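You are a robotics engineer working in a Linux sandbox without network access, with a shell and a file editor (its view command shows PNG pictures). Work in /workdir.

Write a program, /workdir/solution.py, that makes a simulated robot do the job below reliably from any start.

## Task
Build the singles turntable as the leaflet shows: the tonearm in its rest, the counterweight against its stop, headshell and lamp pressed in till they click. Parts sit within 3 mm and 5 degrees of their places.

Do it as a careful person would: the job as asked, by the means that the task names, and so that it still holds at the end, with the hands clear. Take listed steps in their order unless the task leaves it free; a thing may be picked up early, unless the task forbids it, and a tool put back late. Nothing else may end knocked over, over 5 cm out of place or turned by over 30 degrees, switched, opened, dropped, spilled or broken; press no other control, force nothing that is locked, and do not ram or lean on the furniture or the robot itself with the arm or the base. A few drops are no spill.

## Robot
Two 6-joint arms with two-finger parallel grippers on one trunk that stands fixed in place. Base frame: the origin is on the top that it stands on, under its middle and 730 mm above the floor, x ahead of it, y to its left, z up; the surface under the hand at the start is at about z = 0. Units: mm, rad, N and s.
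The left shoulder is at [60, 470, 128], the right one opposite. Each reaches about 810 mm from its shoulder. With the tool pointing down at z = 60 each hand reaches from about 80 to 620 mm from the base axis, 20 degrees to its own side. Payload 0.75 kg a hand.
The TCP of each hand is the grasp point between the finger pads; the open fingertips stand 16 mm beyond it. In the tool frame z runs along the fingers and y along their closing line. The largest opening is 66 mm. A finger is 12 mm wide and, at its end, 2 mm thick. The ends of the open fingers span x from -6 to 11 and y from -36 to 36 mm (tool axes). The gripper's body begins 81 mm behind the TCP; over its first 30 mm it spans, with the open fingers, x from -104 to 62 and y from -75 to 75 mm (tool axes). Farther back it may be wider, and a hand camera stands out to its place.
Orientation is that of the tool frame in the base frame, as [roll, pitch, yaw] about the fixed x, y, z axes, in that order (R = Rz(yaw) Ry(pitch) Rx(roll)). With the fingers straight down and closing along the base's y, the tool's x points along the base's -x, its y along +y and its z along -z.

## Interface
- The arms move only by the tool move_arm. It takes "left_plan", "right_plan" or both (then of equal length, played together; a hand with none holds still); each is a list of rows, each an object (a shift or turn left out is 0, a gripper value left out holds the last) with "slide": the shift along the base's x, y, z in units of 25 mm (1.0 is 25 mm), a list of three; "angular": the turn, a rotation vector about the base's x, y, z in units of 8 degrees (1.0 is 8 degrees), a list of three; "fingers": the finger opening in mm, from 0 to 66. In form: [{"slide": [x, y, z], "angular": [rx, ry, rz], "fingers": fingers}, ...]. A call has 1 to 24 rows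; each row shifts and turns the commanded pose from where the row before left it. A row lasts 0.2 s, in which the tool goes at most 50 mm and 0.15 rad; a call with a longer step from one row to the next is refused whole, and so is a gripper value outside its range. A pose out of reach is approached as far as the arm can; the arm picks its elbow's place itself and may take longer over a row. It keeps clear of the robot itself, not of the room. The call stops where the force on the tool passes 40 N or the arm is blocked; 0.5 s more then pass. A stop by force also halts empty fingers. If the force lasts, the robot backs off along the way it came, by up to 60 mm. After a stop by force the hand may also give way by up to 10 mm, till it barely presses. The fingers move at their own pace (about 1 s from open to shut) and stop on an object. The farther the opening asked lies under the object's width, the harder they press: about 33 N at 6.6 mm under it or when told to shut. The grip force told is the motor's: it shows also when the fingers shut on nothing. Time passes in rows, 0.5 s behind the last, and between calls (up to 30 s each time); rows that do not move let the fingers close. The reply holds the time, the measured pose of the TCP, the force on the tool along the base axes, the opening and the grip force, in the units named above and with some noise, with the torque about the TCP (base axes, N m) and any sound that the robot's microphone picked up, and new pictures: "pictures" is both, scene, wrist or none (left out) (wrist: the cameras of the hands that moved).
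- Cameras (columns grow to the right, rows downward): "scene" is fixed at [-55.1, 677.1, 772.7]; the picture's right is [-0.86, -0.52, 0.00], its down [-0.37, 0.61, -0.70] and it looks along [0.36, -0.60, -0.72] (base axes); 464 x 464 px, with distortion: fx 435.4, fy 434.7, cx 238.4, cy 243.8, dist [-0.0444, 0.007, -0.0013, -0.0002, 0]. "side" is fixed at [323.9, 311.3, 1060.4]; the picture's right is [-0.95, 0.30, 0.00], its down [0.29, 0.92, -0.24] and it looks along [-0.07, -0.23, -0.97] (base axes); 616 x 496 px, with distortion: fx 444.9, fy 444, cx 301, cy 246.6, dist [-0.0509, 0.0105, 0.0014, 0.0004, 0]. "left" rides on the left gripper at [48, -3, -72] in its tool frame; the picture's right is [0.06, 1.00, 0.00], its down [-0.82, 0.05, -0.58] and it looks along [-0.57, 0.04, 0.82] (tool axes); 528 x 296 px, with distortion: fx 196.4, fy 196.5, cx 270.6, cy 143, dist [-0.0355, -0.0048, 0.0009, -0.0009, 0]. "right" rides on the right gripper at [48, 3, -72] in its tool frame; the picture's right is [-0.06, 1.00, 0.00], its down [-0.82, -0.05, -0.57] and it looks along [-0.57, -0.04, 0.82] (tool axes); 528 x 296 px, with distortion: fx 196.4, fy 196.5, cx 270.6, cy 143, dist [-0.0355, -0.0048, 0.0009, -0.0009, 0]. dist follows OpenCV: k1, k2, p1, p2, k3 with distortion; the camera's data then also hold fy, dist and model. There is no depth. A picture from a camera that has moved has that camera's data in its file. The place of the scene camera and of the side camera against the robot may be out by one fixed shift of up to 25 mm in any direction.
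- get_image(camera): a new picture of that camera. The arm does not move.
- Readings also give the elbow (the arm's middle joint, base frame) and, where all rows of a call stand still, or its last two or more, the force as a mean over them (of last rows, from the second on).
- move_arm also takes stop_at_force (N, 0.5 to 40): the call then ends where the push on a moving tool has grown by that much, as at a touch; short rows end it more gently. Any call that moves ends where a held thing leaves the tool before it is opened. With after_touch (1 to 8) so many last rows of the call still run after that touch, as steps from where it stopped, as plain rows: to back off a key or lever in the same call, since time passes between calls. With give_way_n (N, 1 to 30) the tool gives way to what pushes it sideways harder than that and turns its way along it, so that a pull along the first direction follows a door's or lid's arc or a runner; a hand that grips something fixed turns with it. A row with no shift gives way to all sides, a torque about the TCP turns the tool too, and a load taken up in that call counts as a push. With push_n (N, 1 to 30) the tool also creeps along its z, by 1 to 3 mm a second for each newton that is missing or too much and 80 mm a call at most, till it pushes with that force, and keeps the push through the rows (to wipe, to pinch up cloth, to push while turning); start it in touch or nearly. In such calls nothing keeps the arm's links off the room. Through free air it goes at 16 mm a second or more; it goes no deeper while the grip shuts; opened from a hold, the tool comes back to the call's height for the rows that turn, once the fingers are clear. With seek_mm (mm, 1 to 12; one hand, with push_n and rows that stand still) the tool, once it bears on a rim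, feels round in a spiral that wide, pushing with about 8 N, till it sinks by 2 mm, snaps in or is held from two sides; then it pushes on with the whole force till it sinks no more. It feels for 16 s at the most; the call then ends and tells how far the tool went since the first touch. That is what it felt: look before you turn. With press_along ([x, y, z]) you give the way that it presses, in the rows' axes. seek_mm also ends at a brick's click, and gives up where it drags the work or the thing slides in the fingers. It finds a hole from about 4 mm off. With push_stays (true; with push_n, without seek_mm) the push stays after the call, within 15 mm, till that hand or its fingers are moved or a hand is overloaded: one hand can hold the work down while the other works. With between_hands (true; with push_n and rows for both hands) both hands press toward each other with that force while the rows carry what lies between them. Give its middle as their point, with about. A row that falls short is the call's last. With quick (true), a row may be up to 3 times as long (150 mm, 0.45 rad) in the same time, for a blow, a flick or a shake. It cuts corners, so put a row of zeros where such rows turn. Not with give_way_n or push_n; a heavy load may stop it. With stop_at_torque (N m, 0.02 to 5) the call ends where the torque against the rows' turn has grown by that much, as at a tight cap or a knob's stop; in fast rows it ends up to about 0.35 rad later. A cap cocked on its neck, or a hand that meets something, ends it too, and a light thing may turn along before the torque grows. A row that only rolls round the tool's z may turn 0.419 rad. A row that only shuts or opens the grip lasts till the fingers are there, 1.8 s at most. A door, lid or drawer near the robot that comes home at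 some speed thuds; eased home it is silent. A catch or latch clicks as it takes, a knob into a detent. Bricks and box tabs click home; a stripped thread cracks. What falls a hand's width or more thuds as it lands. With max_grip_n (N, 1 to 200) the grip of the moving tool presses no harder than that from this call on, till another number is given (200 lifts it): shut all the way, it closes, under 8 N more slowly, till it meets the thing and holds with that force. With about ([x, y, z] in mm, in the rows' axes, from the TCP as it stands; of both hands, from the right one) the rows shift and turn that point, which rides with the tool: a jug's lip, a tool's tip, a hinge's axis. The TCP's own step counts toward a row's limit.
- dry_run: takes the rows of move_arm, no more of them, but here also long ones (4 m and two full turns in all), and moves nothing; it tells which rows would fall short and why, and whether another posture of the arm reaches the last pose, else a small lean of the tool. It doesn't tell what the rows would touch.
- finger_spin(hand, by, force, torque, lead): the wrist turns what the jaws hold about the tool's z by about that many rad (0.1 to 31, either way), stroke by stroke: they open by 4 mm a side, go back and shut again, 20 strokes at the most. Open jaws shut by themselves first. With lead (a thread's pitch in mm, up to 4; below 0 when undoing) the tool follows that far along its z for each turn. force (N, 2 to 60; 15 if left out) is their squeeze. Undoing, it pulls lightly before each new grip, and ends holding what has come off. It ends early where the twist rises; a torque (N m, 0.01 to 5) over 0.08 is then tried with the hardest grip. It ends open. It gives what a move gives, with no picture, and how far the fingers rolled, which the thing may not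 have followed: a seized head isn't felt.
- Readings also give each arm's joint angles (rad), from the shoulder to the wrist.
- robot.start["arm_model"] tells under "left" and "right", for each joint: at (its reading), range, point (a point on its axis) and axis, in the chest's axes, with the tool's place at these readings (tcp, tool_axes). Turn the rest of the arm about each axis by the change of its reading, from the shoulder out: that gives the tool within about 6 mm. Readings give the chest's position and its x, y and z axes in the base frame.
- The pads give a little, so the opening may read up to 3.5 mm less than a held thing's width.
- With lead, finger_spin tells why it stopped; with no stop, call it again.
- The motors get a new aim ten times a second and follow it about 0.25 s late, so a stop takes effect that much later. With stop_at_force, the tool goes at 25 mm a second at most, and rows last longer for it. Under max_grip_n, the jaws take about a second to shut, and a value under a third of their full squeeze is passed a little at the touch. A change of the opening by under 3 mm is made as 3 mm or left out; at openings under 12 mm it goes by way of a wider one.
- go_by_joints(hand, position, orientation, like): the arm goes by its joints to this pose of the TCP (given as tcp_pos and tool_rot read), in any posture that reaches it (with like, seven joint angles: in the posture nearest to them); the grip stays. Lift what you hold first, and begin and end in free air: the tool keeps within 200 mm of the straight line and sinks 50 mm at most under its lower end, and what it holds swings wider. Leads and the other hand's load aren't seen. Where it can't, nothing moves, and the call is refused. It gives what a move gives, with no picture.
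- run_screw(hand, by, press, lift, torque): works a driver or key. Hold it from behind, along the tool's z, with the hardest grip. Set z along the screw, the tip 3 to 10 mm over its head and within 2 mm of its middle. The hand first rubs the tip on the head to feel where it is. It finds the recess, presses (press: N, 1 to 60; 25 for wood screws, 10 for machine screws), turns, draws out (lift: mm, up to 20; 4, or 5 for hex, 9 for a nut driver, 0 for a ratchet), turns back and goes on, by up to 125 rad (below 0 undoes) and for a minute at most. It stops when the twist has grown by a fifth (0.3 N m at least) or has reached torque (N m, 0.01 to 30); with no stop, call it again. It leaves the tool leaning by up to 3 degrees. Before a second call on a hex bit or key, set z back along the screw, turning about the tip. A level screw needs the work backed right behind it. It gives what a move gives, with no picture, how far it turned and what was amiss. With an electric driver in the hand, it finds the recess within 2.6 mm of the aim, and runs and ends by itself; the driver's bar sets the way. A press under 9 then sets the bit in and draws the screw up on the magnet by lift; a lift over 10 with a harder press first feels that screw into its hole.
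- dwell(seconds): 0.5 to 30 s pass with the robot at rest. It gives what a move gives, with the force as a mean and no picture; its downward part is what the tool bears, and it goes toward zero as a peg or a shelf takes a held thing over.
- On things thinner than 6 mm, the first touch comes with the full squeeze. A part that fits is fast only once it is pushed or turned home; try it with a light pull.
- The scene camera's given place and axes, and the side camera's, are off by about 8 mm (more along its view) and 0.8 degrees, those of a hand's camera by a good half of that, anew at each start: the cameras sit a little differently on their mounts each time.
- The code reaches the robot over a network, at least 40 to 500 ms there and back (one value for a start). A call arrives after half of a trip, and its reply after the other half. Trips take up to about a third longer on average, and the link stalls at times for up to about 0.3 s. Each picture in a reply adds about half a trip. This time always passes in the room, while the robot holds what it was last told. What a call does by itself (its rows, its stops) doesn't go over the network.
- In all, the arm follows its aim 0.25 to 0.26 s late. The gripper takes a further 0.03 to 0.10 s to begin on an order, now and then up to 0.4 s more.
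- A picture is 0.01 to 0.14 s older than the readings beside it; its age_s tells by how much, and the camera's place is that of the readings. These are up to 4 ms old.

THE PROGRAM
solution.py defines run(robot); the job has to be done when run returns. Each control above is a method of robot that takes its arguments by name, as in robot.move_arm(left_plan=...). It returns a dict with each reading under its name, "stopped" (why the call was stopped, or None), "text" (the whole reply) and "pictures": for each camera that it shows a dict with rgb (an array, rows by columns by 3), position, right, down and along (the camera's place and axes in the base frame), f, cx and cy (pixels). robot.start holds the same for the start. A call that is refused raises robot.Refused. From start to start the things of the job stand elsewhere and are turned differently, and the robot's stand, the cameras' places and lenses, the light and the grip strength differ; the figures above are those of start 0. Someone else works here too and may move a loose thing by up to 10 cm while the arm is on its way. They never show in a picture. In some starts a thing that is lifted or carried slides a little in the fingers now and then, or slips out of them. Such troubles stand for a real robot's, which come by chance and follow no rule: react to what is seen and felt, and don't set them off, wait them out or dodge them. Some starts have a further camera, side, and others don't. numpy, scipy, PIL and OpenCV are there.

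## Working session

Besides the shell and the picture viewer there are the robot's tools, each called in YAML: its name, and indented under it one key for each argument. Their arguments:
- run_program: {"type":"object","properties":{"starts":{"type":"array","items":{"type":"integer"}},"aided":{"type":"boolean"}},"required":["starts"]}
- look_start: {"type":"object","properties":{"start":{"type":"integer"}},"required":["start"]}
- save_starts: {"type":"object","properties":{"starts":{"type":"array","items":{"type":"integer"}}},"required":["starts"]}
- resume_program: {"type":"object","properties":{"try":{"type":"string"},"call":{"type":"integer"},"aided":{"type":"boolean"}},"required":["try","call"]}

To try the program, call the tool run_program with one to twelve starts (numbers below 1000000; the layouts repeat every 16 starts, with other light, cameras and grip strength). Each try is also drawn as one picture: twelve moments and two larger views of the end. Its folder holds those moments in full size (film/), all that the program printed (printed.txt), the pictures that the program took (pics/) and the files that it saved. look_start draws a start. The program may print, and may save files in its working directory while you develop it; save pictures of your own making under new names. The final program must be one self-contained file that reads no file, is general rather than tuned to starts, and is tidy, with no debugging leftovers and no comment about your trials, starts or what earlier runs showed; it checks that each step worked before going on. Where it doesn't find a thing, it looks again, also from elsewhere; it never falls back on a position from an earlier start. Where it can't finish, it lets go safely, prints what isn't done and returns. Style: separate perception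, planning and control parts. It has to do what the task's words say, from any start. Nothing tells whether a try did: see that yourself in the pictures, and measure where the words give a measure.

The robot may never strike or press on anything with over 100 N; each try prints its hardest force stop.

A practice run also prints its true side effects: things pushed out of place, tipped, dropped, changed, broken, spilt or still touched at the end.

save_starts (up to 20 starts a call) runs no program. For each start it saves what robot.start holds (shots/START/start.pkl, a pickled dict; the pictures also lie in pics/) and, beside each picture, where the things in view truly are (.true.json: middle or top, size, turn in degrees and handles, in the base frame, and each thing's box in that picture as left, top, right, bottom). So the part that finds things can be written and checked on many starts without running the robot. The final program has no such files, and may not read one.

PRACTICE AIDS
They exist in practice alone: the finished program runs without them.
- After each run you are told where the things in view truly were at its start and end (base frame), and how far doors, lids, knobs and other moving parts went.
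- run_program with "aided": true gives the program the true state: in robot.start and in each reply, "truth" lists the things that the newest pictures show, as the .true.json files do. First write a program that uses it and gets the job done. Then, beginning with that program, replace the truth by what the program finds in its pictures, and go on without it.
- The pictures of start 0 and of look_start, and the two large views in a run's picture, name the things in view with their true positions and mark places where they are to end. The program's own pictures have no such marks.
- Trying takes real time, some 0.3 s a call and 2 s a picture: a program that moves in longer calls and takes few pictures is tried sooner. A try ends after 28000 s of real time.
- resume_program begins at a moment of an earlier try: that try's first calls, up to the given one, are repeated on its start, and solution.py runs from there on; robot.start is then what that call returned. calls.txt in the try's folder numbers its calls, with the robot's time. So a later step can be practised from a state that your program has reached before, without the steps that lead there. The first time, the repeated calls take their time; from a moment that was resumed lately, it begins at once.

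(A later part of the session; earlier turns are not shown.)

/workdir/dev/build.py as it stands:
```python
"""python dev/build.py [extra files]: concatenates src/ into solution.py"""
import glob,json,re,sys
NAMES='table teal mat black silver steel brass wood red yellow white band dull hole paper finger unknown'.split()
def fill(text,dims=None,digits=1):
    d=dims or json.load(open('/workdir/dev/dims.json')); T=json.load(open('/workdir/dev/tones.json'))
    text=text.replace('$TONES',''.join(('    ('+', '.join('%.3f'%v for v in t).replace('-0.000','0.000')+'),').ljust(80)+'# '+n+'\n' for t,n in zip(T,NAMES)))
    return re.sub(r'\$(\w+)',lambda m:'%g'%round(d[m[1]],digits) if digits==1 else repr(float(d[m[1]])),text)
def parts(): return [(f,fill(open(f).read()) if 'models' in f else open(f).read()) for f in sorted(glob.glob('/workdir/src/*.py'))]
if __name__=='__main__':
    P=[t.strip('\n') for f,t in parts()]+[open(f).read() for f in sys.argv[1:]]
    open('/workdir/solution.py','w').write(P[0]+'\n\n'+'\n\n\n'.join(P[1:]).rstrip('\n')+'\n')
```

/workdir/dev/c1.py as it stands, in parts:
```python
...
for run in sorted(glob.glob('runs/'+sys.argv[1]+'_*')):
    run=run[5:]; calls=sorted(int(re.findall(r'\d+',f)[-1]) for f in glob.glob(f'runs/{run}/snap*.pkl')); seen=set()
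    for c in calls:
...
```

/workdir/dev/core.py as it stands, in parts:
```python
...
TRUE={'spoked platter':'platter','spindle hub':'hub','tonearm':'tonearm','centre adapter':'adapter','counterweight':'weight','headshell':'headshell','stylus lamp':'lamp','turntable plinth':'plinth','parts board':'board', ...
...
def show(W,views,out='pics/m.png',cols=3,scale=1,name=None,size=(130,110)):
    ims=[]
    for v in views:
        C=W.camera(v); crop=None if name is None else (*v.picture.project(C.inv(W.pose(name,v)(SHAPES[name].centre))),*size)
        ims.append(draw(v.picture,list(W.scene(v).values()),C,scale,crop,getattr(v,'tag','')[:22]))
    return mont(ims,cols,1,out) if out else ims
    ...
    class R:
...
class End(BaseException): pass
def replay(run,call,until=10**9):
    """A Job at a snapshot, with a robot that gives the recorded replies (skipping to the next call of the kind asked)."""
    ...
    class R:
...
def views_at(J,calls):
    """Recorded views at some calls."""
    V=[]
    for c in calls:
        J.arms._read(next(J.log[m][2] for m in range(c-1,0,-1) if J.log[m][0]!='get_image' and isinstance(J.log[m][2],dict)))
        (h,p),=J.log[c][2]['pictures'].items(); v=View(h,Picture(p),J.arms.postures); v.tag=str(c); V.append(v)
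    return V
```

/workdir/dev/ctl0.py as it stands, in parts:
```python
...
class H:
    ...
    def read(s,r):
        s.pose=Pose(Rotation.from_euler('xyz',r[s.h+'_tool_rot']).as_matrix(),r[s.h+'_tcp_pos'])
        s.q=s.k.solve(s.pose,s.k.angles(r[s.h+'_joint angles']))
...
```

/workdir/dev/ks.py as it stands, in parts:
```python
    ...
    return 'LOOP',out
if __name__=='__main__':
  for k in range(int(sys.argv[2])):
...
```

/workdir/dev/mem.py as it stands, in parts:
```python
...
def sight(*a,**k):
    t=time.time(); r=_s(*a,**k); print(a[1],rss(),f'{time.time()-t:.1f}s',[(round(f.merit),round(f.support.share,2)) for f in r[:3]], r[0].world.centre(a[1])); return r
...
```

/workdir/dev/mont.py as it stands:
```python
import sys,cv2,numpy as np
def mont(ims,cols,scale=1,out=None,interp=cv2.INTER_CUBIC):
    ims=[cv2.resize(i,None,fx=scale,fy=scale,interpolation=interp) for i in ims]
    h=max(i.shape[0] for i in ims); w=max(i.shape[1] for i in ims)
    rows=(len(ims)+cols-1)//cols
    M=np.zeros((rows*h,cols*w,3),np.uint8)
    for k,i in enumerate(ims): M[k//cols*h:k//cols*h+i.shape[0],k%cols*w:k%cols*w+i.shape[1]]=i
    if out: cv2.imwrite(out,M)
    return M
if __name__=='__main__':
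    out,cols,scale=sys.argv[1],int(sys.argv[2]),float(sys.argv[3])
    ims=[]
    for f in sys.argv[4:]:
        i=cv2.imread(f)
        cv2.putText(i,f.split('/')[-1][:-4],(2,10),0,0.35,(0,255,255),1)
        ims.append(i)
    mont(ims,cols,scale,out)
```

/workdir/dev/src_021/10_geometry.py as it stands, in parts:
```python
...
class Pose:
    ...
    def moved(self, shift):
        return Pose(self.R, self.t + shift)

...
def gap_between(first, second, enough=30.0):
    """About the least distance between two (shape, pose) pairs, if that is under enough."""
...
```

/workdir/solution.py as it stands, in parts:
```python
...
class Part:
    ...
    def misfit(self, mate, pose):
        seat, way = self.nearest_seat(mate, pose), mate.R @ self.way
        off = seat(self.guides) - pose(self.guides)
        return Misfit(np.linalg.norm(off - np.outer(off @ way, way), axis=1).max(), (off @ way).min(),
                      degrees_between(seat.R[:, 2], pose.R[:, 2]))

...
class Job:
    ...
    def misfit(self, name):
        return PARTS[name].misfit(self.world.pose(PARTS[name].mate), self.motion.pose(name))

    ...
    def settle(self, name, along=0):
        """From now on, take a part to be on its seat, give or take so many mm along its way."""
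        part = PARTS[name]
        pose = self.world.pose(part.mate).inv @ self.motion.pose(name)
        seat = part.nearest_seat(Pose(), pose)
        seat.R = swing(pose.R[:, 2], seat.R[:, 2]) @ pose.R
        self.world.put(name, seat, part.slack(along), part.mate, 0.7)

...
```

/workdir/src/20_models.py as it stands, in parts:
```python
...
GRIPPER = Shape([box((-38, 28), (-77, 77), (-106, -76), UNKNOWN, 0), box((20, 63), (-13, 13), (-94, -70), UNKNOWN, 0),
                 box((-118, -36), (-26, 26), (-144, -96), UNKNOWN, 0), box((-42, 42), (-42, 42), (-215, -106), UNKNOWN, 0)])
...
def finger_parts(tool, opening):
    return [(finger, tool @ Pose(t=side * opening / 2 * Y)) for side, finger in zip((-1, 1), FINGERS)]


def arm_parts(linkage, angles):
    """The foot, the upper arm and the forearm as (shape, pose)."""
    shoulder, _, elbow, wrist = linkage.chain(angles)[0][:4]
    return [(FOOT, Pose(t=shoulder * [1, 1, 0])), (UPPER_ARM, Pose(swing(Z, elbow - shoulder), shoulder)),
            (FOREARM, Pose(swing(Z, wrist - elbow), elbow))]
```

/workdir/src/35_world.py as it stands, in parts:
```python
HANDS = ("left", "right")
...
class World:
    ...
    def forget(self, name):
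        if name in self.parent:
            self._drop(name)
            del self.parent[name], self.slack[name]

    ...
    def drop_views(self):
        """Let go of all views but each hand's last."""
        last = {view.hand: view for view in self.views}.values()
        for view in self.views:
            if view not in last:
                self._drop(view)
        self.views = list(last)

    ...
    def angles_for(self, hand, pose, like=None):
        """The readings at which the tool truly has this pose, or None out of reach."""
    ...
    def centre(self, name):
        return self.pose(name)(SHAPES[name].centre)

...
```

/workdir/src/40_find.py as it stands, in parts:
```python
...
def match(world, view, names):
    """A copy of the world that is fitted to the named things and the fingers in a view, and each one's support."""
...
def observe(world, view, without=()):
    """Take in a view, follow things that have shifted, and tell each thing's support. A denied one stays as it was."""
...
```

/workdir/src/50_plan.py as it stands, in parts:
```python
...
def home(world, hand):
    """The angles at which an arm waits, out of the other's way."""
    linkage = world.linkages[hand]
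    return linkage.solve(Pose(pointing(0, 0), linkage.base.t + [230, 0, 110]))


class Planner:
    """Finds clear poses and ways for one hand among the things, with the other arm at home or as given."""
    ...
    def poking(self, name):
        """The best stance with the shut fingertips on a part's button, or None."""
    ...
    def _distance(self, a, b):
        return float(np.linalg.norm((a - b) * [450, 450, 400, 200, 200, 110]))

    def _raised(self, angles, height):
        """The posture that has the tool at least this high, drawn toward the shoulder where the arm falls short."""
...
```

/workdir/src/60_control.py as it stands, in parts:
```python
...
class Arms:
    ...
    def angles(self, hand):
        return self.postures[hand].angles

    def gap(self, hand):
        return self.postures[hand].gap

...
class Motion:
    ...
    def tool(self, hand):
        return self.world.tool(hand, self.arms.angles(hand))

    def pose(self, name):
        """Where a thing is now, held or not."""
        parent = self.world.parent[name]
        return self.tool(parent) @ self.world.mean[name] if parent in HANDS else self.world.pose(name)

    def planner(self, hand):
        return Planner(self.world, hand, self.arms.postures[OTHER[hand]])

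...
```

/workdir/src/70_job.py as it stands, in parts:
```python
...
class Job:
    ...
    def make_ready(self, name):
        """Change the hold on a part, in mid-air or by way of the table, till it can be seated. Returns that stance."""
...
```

View /workdir/pics/m.png

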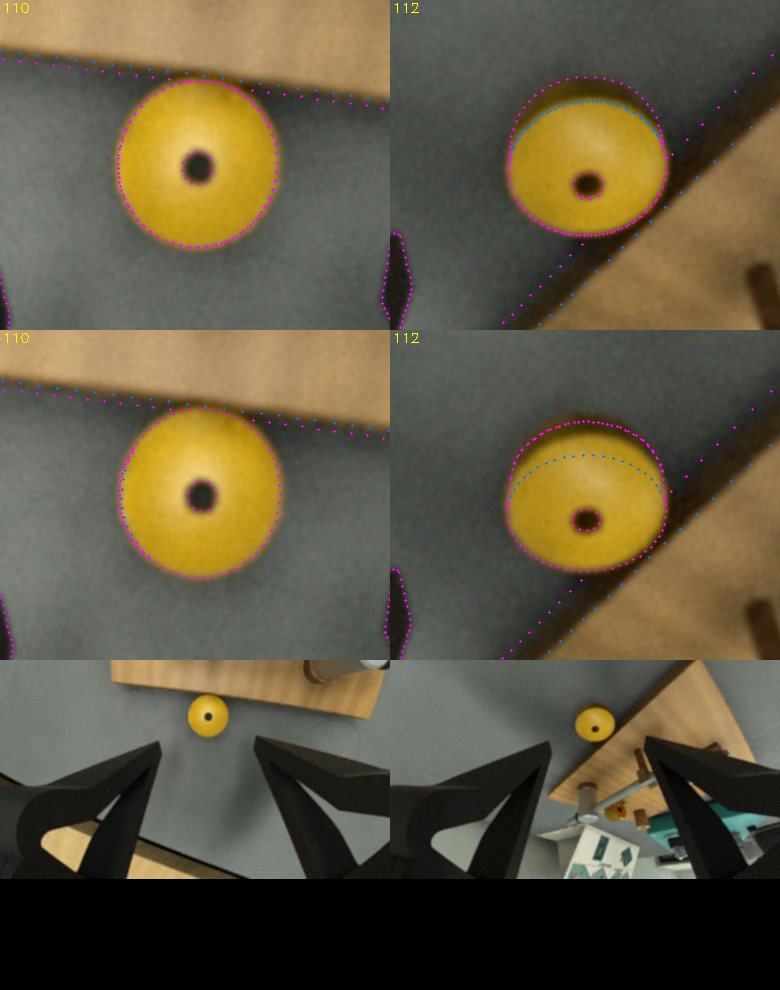

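```bash
cd /workdir && export OMP_NUM_THREADS=1 OPENBLAS_NUM_THREADS=1 && cat > dev/b1.py <<'E'
from core import *
import re
out=[]
for run in sys.argv[2:]:
    notes=open(f'runs/{run}/notes.txt').read().split('\n'); snaps=sorted(int(f.split('snap')[1][:-4]) for f in glob.glob(f'runs/{run}/snap*.pkl'))
    for i,l in enumerate(notes):
        m=re.match(r'\s*(\d+)\s+locate (hub|adapter|lamp)',l)
        if not m: continue
        name=m[2]; calls=[]
        for l2 in notes[i+1:]:
            if '=look ' in l2: calls.append(int(l2.split()[0]))
            if '=sight '+name in l2 and not '=track' in l2 and len(calls)>=2: 
                last=calls[-2:]
            if '=locate' in l2 or 'UNABLE' in l2: break
        if 'UNABLE' in l2 or len(calls)<2: continue
        J,_=replay(run,max(s for s in snaps if s<=int(m[1]))); W=J.world; W.drop_views()
        if W.parent.get(name) in HANDS: W.forget(name)
        V=views_at(J,last)
        for v in V: observe(W,v,[name])
        t=[t for c in last for t in J.log[c][2].get('truth',[]) if TRUE[t['name']]==name]
        if not t: continue
        t=t[-1]; F=sight(W,name,V,np.array(t['centre']),140)
        rows=[(f.support.share,f.support.count,f.odds,f.pixels,f.merit-f.odds/25-f.support.count*(f.support.share-.4),f.world.centre(name),f.world.pose(name).R[:,2]) for f in F]
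        out.append((run,last,name,t,rows))
pickle.dump(out,open(sys.argv[1],'wb'))
E
(python dev/b1.py dev/b1a.pkl 022_start0 022_start1 022_start2 022_start3 022_start5 & python dev/b1.py dev/b1b.pkl 022_start6 022_start10 022_start11 022_start12 022_start14; wait) 2>&1 | tail
cat > dev/b2.py <<'E'
import pickle,numpy as np,glob
D=sum((pickle.load(open(f,'rb')) for f in sorted(glob.glob('dev/b1?.pkl'))),[])
for run,last,name,t,rows in D:
    b=rows[0]; o=[r for r in rows if r[6]@b[6]<0.7]
    f=lambda r:f's{r[0]:.2f}/{r[1]:.0f} e{r[1]*(r[0]-.4):.0f} o{r[2]:.0f}/{r[3]:.0f} g{r[4]:.0f} t{np.degrees(np.arccos(r[6][2])):.0f}'
    e=max(o,key=lambda r:r[1]*(r[0]-.4)+r[4]) if o else None
    print(run[4:],last[0],name[:4],'T',t['tilt'],'|',f(b),'|',f(o[0]) if o else '','|',f(e) if o and e is not o[0] else '')
E
python dev/b2.py
```

```text
start0 27 hub T 0 | s0.83/164 e70 o21995/7926 g0 t0 | s0.82/154 e65 o21951/7862 g-22 t179 | 
start0 87 adap T 0 | s0.73/121 e41 o10809/3877 g-0 t0 | s0.66/113 e30 o10813/3896 g-2 t172 | 
start0 102 adap T 0 | s0.73/103 e33 o9111/3857 g-0 t1 | s0.65/103 e25 o8941/3877 g-6 t179 | 
start0 268 lamp T 90 | s0.74/165 e56 o3815/2226 g-0 t89 | s0.47/176 e13 o1335/2091 g-0 t103 | 
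start1 27 hub T 0 | s0.82/195 e82 o14061/8041 g-1 t0 | s0.80/184 e73 o13972/8001 g-10 t179 | 
start1 90 adap T 0 | s0.63/134 e30 o13860/4947 g0 t1 | s0.57/124 e22 o14000/4975 g-0 t172 | 
start1 258 lamp T 90 | s0.73/164 e54 o4450/2495 g0 t90 | s0.47/158 e12 o381/2526 g0 t91 | 
start2 27 hub T 0 | s0.83/159 e68 o20283/7382 g0 t1 | s0.83/150 e64 o20289/7328 g-35 t179 | 
start2 92 adap T 180 | s0.55/123 e18 o11204/4296 g-0 t177 | s0.55/131 e19 o10921/4286 g-2 t5 | s0.55/132 e20 o10915/4286 g-2 t5
start2 229 lamp T 90 | s0.75/148 e52 o3625/2010 g0 t89 | s0.49/144 e14 o395/1968 g-0 t94 | 
start2 282 lamp T 0 | s0.68/129 e36 o188/1700 g-22 t1 | s0.47/15 e1 o60/201 g-5 t75 | s0.51/6 e1 o-46/173 g0 t74
start3 27 hub T 0 | s0.81/193 e80 o17893/7384 g-0 t0 | s0.81/179 e74 o17911/7334 g-21 t179 | 
start3 95 adap T 0 | s0.79/105 e41 o11091/3897 g-0 t0 | s0.71/107 e33 o11063/3915 g-7 t173 | 
start3 263 lamp T 90 | s0.58/152 e28 o1340/2009 g-0 t92 | s0.35/152 e-8 o-103/1884 g-1 t138 | s0.35/146 e-8 o-1279/2030 g-0 t96
start5 95 hub T 122 | s0.72/239 e77 o13443/6484 g-0 t122 | s0.71/229 e70 o13108/6562 g-0 t58 | 
start5 181 adap T 43 | s0.74/142 e49 o11010/4444 g0 t43 | s0.69/130 e38 o10886/4424 g-0 t136 | 
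start5 443 lamp T 90 | s0.73/161 e54 o3892/2327 g-0 t89 | s0.48/160 e12 o164/2347 g-0 t93 | 
start5 464 lamp T 90 | s0.64/152 e37 o1747/2038 g-0 t88 | s0.48/129 e10 o400/1554 g0 t137 | 
start6 28 hub T 0 | s0.83/162 e69 o20879/7907 g0 t1 | s0.81/152 e63 o20746/7816 g-24 t179 | 
start6 89 adap T 0 | s0.75/127 e45 o12352/4306 g0 t0 | s0.70/119 e36 o12255/4308 g-5 t173 | 
start6 234 lamp T 90 | s0.72/170 e55 o3393/2148 g-0 t97 | s0.48/145 e11 o279/2050 g0 t85 | 
start10 27 hub T 28 | s0.78/190 e72 o18046/7310 g0 t28 | s0.76/178 e64 o18002/7244 g-9 t151 | 
start10 85 adap T 0 | s0.62/123 e27 o9889/3960 g-0 t0 | s0.56/114 e19 o10009/3962 g-3 t172 | s0.57/116 e19 o9978/3987 g-3 t172
start11 28 hub T 0 | s0.80/157 e63 o19813/7520 g-0 t0 | s0.80/146 e58 o19734/7467 g-19 t180 | 
start11 92 adap T 0 | s0.77/105 e39 o11649/4052 g-0 t0 | s0.66/116 e30 o11711/4086 g-8 t172 | 
start11 212 lamp T 90 | s0.65/145 e35 o1742/2108 g0 t90 | s0.35/147 e-7 o-1233/2138 g0 t92 | 
start12 27 hub T 0 | s0.81/153 e63 o18339/6931 g-0 t1 | s0.80/143 e57 o18217/6878 g-16 t180 | 
start12 93 adap T 0 | s0.74/119 e41 o9861/3697 g-0 t0 | s0.69/112 e33 o9881/3703 g-1 t173 | 
start12 222 lamp T 90 | s0.75/132 e46 o3016/1813 g0 t89 | s0.43/140 e5 o108/1846 g-0 t92 | 
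start12 243 lamp T 90 | s0.74/164 e56 o3618/2034 g-0 t93 | s0.45/146 e7 o388/1995 g0 t89 | 
start14 28 hub T 90 | s0.62/207 e46 o11172/6499 g0 t90 | s0.61/210 e45 o10895/6556 g0 t90 | s0.62/207 e45 o10861/6568 g-0 t90
start14 110 adap T 0 | s0.57/126 e21 o11795/4531 g0 t0 | s0.51/112 e12 o12013/4511 g-0 t172 | 
start14 135 adap T 0 | s0.85/83 e37 o5989/2046 g0 t1 | s0.82/72 e30 o6100/2102 g-2 t174 | s0.83/70 e30 o6031/2066 g-1 t169
start14 274 lamp T 90 | s0.72/151 e49 o3777/2255 g0 t92 | s0.48/160 e12 o1555/2255 g-3 t104 | 
start14 298 lamp T 90 | s0.61/166 e34 o1250/2163 g-0 t92 | s0.46/107 e7 o326/1376 g-40 t57 | 
```

```bash
cd /workdir && export OMP_NUM_THREADS=1 OPENBLAS_NUM_THREADS=1 && cat > dev/a2.py <<'E'
from core import *
ims=[]
J,_=replay('022_start2',301); W=J.world; J.settle('lamp'); W.drop_views()
V=views_at(J,[301,307,309])
for v in V: print({k:(round(s.share,2),round(s.count)) for k,s in observe(W,v).items() if s.count>5 and 'fing' not in k}, J.misfit('lamp'))
ims+=show(W,V,None,name='lamp',scale=3,size=(110,110))
J,_=replay('022_start2',max(s for s in map(lambda f:int(f.split('snap')[1][:-4]),glob.glob('runs/022_start2/snap*.pkl')) if s<=90)); W=J.world; W.drop_views(); spot=W.centre('adapter')
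V=views_at(J,[92,95])
for v in V: observe(W,v,['adapter'])
F=sight(W,'adapter',V,spot,140)
ims+=show(F[0].world,V,None,name='adapter',scale=3,size=(110,110))
mont(ims,3,1,'pics/m.png')
E
python dev/a2.py; grep -E '"a[a-z0-9]*"' dev/dims.json | tr -d '\n '; sed -n 1,1p dev/tones.json | cut -c1-100; grep -A18 '^TONES' solution.py
```

```text
{'leaflet': (np.float64(0.77), 5), 'hub': (np.float64(0.67), 23), 'platter': (np.float64(0.69), 188), 'adapter': (np.float64(0.67), 32), 'tonearm': (np.float64(0.75), 70), 'weight': (np.float64(0.8), 14), 'headshell': (np.float64(0.82), 32), 'plinth': (np.float64(0.77), 140), 'lamp': (np.float64(0.77), 55)} Misfit(aside=np.float64(0.1902593386644317), short=np.float64(0.09845875036918839), tilt=0.09237633602542482)
{'hub': (np.float64(0.64), 23), 'platter': (np.float64(0.75), 182), 'adapter': (np.float64(0.71), 42), 'plinth': (np.float64(0.81), 68), 'lamp': (np.float64(0.73), 40)} Misfit(aside=np.float64(0.30225474380679135), short=np.float64(0.12210287677101085), tilt=0.2269063137189052)
{'board': (np.float64(0.62), 24), 'platter': (np.float64(0.59), 52), 'tonearm': (np.float64(0.67), 47), 'headshell': (np.float64(0.71), 22), 'plinth': (np.float64(0.75), 97), 'lamp': (np.float64(0.48), 63)} Misfit(aside=np.float64(0.2253656416306609), short=np.float64(-0.03250615408318715), tilt=0.2355977747074358)
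{"ph":45.83072641486533,"pz0":10.0061199628758,"px":116.17912573308725,"py":148.63577460433783,"bx":5.297442565892992,"by":40.43372022146584,"matr":90.92233782559737,"bearr":11.600333476917285,"bearh":4.3764497074120925,"bearo":4.052965279287485,"sx":-96.79112249426781,"sy":-34.55016950801114,"sr":9.168341227176136,"sh":12.061985845914787,"vx":70.71320891502138,"vy":-104.77353071942714,"flr":20.43825885495827,"flh":6.306651562993941,"vr":14.585874926516771,"vh":26.028022794866448,"pinr":4.782750175490105,"pinh":46.93454952034723,"rx":-21.62179725112554,"ry":-104.80176857567999,"rr":3.5692407614598505,"rh":47.12890908728978,"rw":7.62994058275381,"rt":3.7064489798479876,"rb":51.214721016840485,"rm":6.902869680686963,"rp":1.1357164743833454,"rtop":60.91891548617663,"bh":16,"bX":120,"bY":110,"h1x":70.58304324242678,"h1y":65.46101891241521,"h1r":11.83676807193746,"h1h":48.33350196219769,"h1o":4.222108688879096,"h2x":-4.708036583652756,"h2y":65.37975896831585,"h2r":11.898108302770869,"h2h":30.327217877506744,"h2o":3.2137959564594203,"tx":55.19669620392073,"ty":-76.55451738609699,"tr":13.543764607422863,"th":25.388978543707907,"fx":-43,"kx":-78.06925638114602,"ky":-5.051374988170461,"kX":18.794517730746566,"kY":11.71556710120415,"kh":23.5067880741934,"Lx0":-91.68155803169985,"Lx1":50.720176654870855,"Lh":265,"Lw":209.81984133448668,"hubr":24.970061736757412,"hub0":29.575573217185823,"hub1":41.268856108132155,"spr":3.308235138328041,"shr":3.2342564630706305,"hubL":77.2192662767755,"Pb0":10.2,"Pbh":25.329470356413083,"Pbr":20.14466788254557,"Po":3.3179616226745696,"Psw":5.85,"Psz0":16.0,"Psz1":24.0,"Pm0":24.329604592431505,"Pr":84.94952445614159,"Pi":73.08314355206939,"Ph":24.848049797813584,"Pmr":85.09602313798526,"Pmi":73.01972019094316,"ar":18.6,"ah":15.0,"ah1":11.0,"ar0":18.5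,"ar1":11,"ah2":13.4,"ar2":4.0,"ao":3.55,"ao0":3.4479464296620796,"Hr":12.902926189710579,"Hh":37.687607927891335,"tz":29.43208291792674,"tubr":4.195374836617082,"fr0":-125.48263510249775,"fr1":-108.8567460712186,"frr":7.740968408838975,"st1":19.651637261708352,"str":7.661955828441461,"stubr":4.808889942797481,"stub1":48.75838617319612,"cwr":15.752939410497268,"cwh":10.30636560355507,"cwo":4.994479938346115,"hs0":-48.36863074123748,"hs1":-10.69843320475427,"hsw":9.35269554062927,"hsz0":1.509739084175692,"hsz1":4.327383051177332,"hb0":-44.29747049022539,"hb1":-12.732487500310631,"hbw":8.1395623240052,"hbz":-14.60633168922059,"cl0":-11.885085992100857,"cl1":-4.747429599148017,"clr":6.564060851693276,"plr":3.493844166300659,"pl1":5.681039135781497,"lr":7.1,"l0":12,"l1":35,"l2":41.5,"lL":47,"lpr":2.3,"lbr":7.3,"lcr":6.4,"Wx0":-98.75544452780521,"Wx1":97.10565670331464,"Wx2":6.339245094703492,"Wh":184.28844948246677,"Wy":209.06825623450672,"hubT":74.73005704861086,"sptip":1.8,"l3":45.5}[[4.704520069387747, -0.08215044764327885, -0.08509371530819927, 0.16644921731495263, 0.001427337854
TONES = np.array([
    (4.705, -0.082, -0.085, 0.166, 0.001, 0.017, 0.000, 0.004, 0.017),          # table
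    (4.560, -0.687, -0.397, 0.386, 0.072, 0.116, 0.031, 0.061, 0.018),          # teal
    (4.374, -0.373, -0.246, 0.152, 0.035, 0.059, 0.018, 0.029, 0.018),          # mat
    (3.847, -0.122, -0.097, 0.320, 0.058, 0.104, 0.025, 0.058, 0.027),          # black
    (4.808, -0.080, -0.074, 0.396, 0.007, 0.044, 0.000, 0.040, 0.032),          # silver
    (4.769, -0.069, -0.013, 0.327, 0.022, 0.064, 0.005, 0.072, 0.043),          # steel
    (4.366, 0.209, 1.011, 0.393, -0.096, 0.079, -0.274, 0.139, 0.166),          # brass
    (4.774, 0.168, 0.391, 0.190, -0.005, 0.023, -0.018, 0.042, 0.043),          # wood
    (4.534, 0.775, 0.451, 0.433, -0.145, 0.151, -0.166, 0.072, 0.052),          # red
    (4.682, 0.168, 1.236, 0.237, -0.014, 0.021, -0.100, 0.105, 0.185),          # yellow
    (5.175, -0.023, 0.028, 0.237, 0.001, 0.019, -0.012, 0.008, 0.022),          # white
    (5.166, -0.007, 0.121, 0.217, -0.001, 0.023, -0.027, 0.005, 0.036),         # band
    (4.400, -0.085, -0.080, 0.380, 0.007, 0.035, 0.000, 0.020, 0.028),          # dull
    (3.410, 0.243, 0.639, 0.324, -0.037, 0.104, -0.015, 0.229, 0.165),          # hole
    (5.155, -0.055, -0.023, 0.283, 0.050, 0.069, 0.023, 0.038, 0.021),          # paper
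    (3.535, -0.062, -0.029, 0.262, -0.008, 0.044, -0.009, 0.036, 0.036),        # finger
    (4.736, 0.000, 0.000, 1.000, 0.000, 0.500, 0.000, 0.000, 0.500),            # unknown
])
```

View /workdir/pics/m.png

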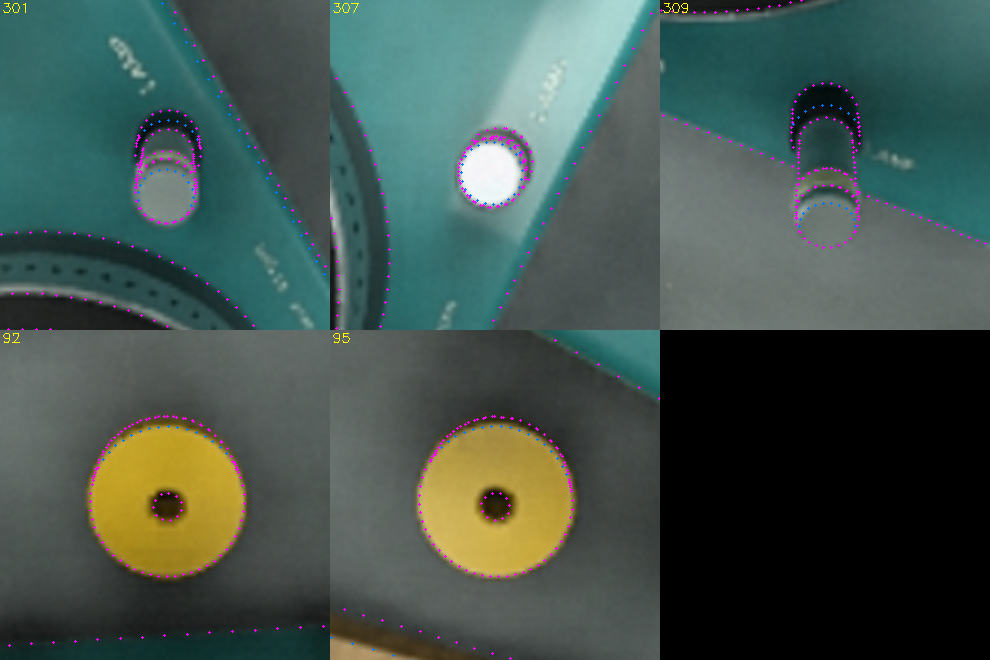

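```bash
cd /workdir && export OMP_NUM_THREADS=1 OPENBLAS_NUM_THREADS=1 && cat > dev/r1.py <<'E'
from core import *
def who(P,angles,op):
    W=P.world; tool=W.tool(P.hand,angles); foot,upper,fore=arm_parts(P.linkage,angles)
    near=dict(P.things); near.update({f'robot{i}':r for i,r in enumerate(P.robot)}); near['foot']=foot
    mov={'f0':(finger_parts(tool,op)[0],0),'f1':(finger_parts(tool,op)[1],0),'grip':((GRIPPER,tool),5),'fore':(fore,10)}
    for s,h in P.load: mov['load']=((s,tool@h),0)
    return '%d:%s-%s'%min([(round(gap_between(p,t,40)-m),a,b[:6]) for a,(p,m) in mov.items() for b,t in near.items()]+[(round(gap_between((GRIPPER,tool),upper,40)),'grip','upper')])
def explain(P,start,goal,op):
    print(start,goal,P.linkage.pose(start).t,P.linkage.pose(goal).t)
    for height in (0,110,180,290):
        stops=[start,P._raised(start,height),P._raised(goal,height),goal]
        way=np.vstack([np.linspace(a,b,2+int(P._distance(a,b)/20)) for a,b in zip(stops,stops[1:])])
        print(height,*[who(P,a,op) for a in way[::3]])
if __name__=='__main__':
    J,_=replay('022_start10',99); W=J.world; st=J.make_ready('adapter'); hand=st.hand
    explain(J.motion.planner(hand),J.arms.angles(hand),W.angles_for(hand,st.tool.moved(38*Z)),J.arms.gap(hand))
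    J,_=replay('022_start2',267); W=J.world
    for hand in HANDS:
        st=Planner(W,hand).poking('lamp'); print(hand,st and st.cost)
        if st: explain(J.motion.planner(hand),J.arms.angles(hand),W.angles_for(hand,st.tool.moved(40*Z)),J.arms.gap(hand))
    explain(J.motion.planner('right'),J.arms.angles('right'),home(W,'right'),J.arms.gap('right'))
E
python dev/r1.py
```

```text
[-1.5   0.88  0.71 -0.12  1.5  -1.96] [-1.09  0.21  1.61  0.03  1.51  0.02] [  76.4 -108.7   66.3] [240.22 141.95 138.19]
0 5:fore-robot0 12:fore-robot0 20:f1-plinth 24:f1-plinth 22:f1-plinth 9:f1-plinth -2:load-plinth 13:f0-plinth 29:f0-platte 18:f1-hub 17:load-hub
110 5:fore-robot0 5:fore-robot0 5:fore-robot0 18:grip-robot0 30:fore-board 30:fore-board 26:load-plinth 8:load-plinth 10:load-plinth 16:f0-plinth 30:fore-board 23:f1-hub 18:load-hub 17:load-hub
180 5:fore-robot0 5:grip-robot0 -8:grip-robot0 17:grip-robot0 30:fore-board 30:fore-board 30:fore-board 30:fore-board 30:fore-board 30:fore-board 30:fore-board 30:fore-board 17:load-hub
290 5:fore-robot0 3:grip-robot0 -14:grip-robot0 -14:grip-robot0 -11:grip-robot0 -21:grip-robot0 17:grip-robot0 30:fore-board 30:fore-board 30:fore-board 30:fore-board 30:fore-board 30:fore-board 30:fore-board 30:fore-board
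left 2.520938829810527
[ 0.   -0.43  1.96  0.    1.61  0.  ] [-1.37  0.64  0.88  0.    1.39  0.22] [288.1 470.9 237.8] [173.62 -89.8  154.1 ]
0 30:fore-adapte 30:fore-adapte 30:fore-adapte 30:fore-adapte 30:fore-adapte 30:fore-adapte 30:fore-adapte 30:fore-adapte 30:fore-adapte 30:fore-adapte 30:fore-adapte 30:fore-adapte 30:fore-adapte 30:fore-adapte 30:fore-adapte 30:fore-adapte 21:f0-robot1
110 30:fore-adapte 30:fore-adapte 30:fore-adapte 30:fore-adapte 30:fore-adapte 30:fore-adapte 30:fore-adapte 30:fore-adapte 30:fore-adapte 30:fore-adapte 30:fore-adapte 30:fore-adapte 30:fore-adapte 30:fore-adapte 30:fore-adapte 30:fore-adapte 21:f0-robot1
180 30:fore-adapte 30:fore-adapte 30:fore-adapte 30:fore-adapte 30:fore-adapte 30:fore-adapte 30:fore-adapte 30:fore-adapte 30:fore-adapte 30:fore-adapte 30:fore-adapte 30:fore-adapte 30:fore-adapte 30:fore-adapte 30:fore-adapte 30:fore-adapte 30:fore-adapte 25:f0-robot1
290 30:fore-adapte 30:fore-adapte 30:fore-adapte 30:fore-adapte 30:fore-adapte 30:fore-adapte 30:fore-adapte 30:fore-adapte 30:fore-adapte 30:fore-adapte 30:fore-adapte 30:fore-adapte 30:fore-adapte 30:fore-adapte 30:fore-adapte 30:fore-adapte 30:fore-adapte 30:fore-adapte 30:fore-adapte 30:fore-adapte 30:fore-adapte 30:fore-adapte 21:f0-robot1
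right 0.002396282497538836
[ 1.9   0.21  2.1  -1.18  1.29 -0.9 ] [ 1.28  0.19  1.58 -0.02  1.38  0.18] [118.1 -95.1 115. ] [180.65 -79.98 153.81]
0 10:grip-robot0 7:grip-robot0 2:grip-robot0 -18:grip-robot0 -22:grip-robot0 6:grip-robot0 18:f0-lamp 19:f1-lamp 30:fore-adapte
110 10:grip-robot0 7:grip-robot0 2:grip-robot0 -18:grip-robot0 -22:grip-robot0 6:grip-robot0 18:f0-lamp 19:f1-lamp 30:fore-adapte
180 10:grip-robot0 8:grip-robot0 5:grip-robot0 12:grip-robot0 -17:grip-robot0 -24:grip-robot0 2:grip-robot0 23:grip-robot0 30:fore-adapte 30:fore-adapte 30:fore-adapte
290 10:grip-robot0 -1:grip-robot0 -3:grip-robot0 3:grip-robot0 3:grip-robot0 2:grip-robot0 -14:grip-robot0 -34:grip-robot0 -23:grip-robot0 19:grip-robot0 25:grip-robot0 30:fore-adapte 30:fore-adapte 30:fore-adapte 30:fore-adapte 30:fore-adapte 30:fore-adapte
[ 1.9   0.21  2.1  -1.18  1.29 -0.9 ] [-0.   -0.43  1.96  0.    1.61 -0.  ] [118.1 -95.1 115. ] [ 290.29 -470.08  238.2 ]
0 10:grip-robot0 13:grip-robot0 1:f1-headsh 7:f1-headsh 20:f0-plinth 23:grip-lamp 23:grip-headsh 26:grip-headsh 30:fore-adapte 30:fore-adapte 30:fore-adapte 30:fore-adapte 30:fore-adapte 30:fore-adapte 30:fore-adapte 30:fore-adapte 30:fore-adapte 30:fore-adapte
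110 10:grip-robot0 13:grip-robot0 1:f1-headsh 7:f1-headsh 20:f0-plinth 23:grip-lamp 23:grip-headsh 26:grip-headsh 30:fore-adapte 30:fore-adapte 30:fore-adapte 30:fore-adapte 30:fore-adapte 30:fore-adapte 30:fore-adapte 30:fore-adapte 30:fore-adapte 30:fore-adapte
180 10:grip-robot0 8:grip-robot0 12:grip-robot0 27:grip-robot0 30:fore-adapte 30:fore-adapte 30:fore-adapte 30:fore-adapte 30:fore-adapte 30:fore-adapte 30:fore-adapte 30:fore-adapte 30:fore-adapte 30:fore-adapte 30:fore-adapte 30:fore-adapte 30:fore-adapte 30:fore-adapte 30:fore-adapte
290 10:grip-robot0 -1:grip-robot0 -3:grip-robot0 3:grip-robot0 11:grip-robot0 27:grip-robot0 30:fore-adapte 30:fore-adapte 30:fore-adapte 30:fore-adapte 30:fore-adapte 30:fore-adapte 30:fore-adapte 30:fore-adapte 30:fore-adapte 30:fore-adapte 30:fore-adapte 30:fore-adapte 30:fore-adapte 30:fore-adapte 30:fore-adapte 30:fore-adapte
```

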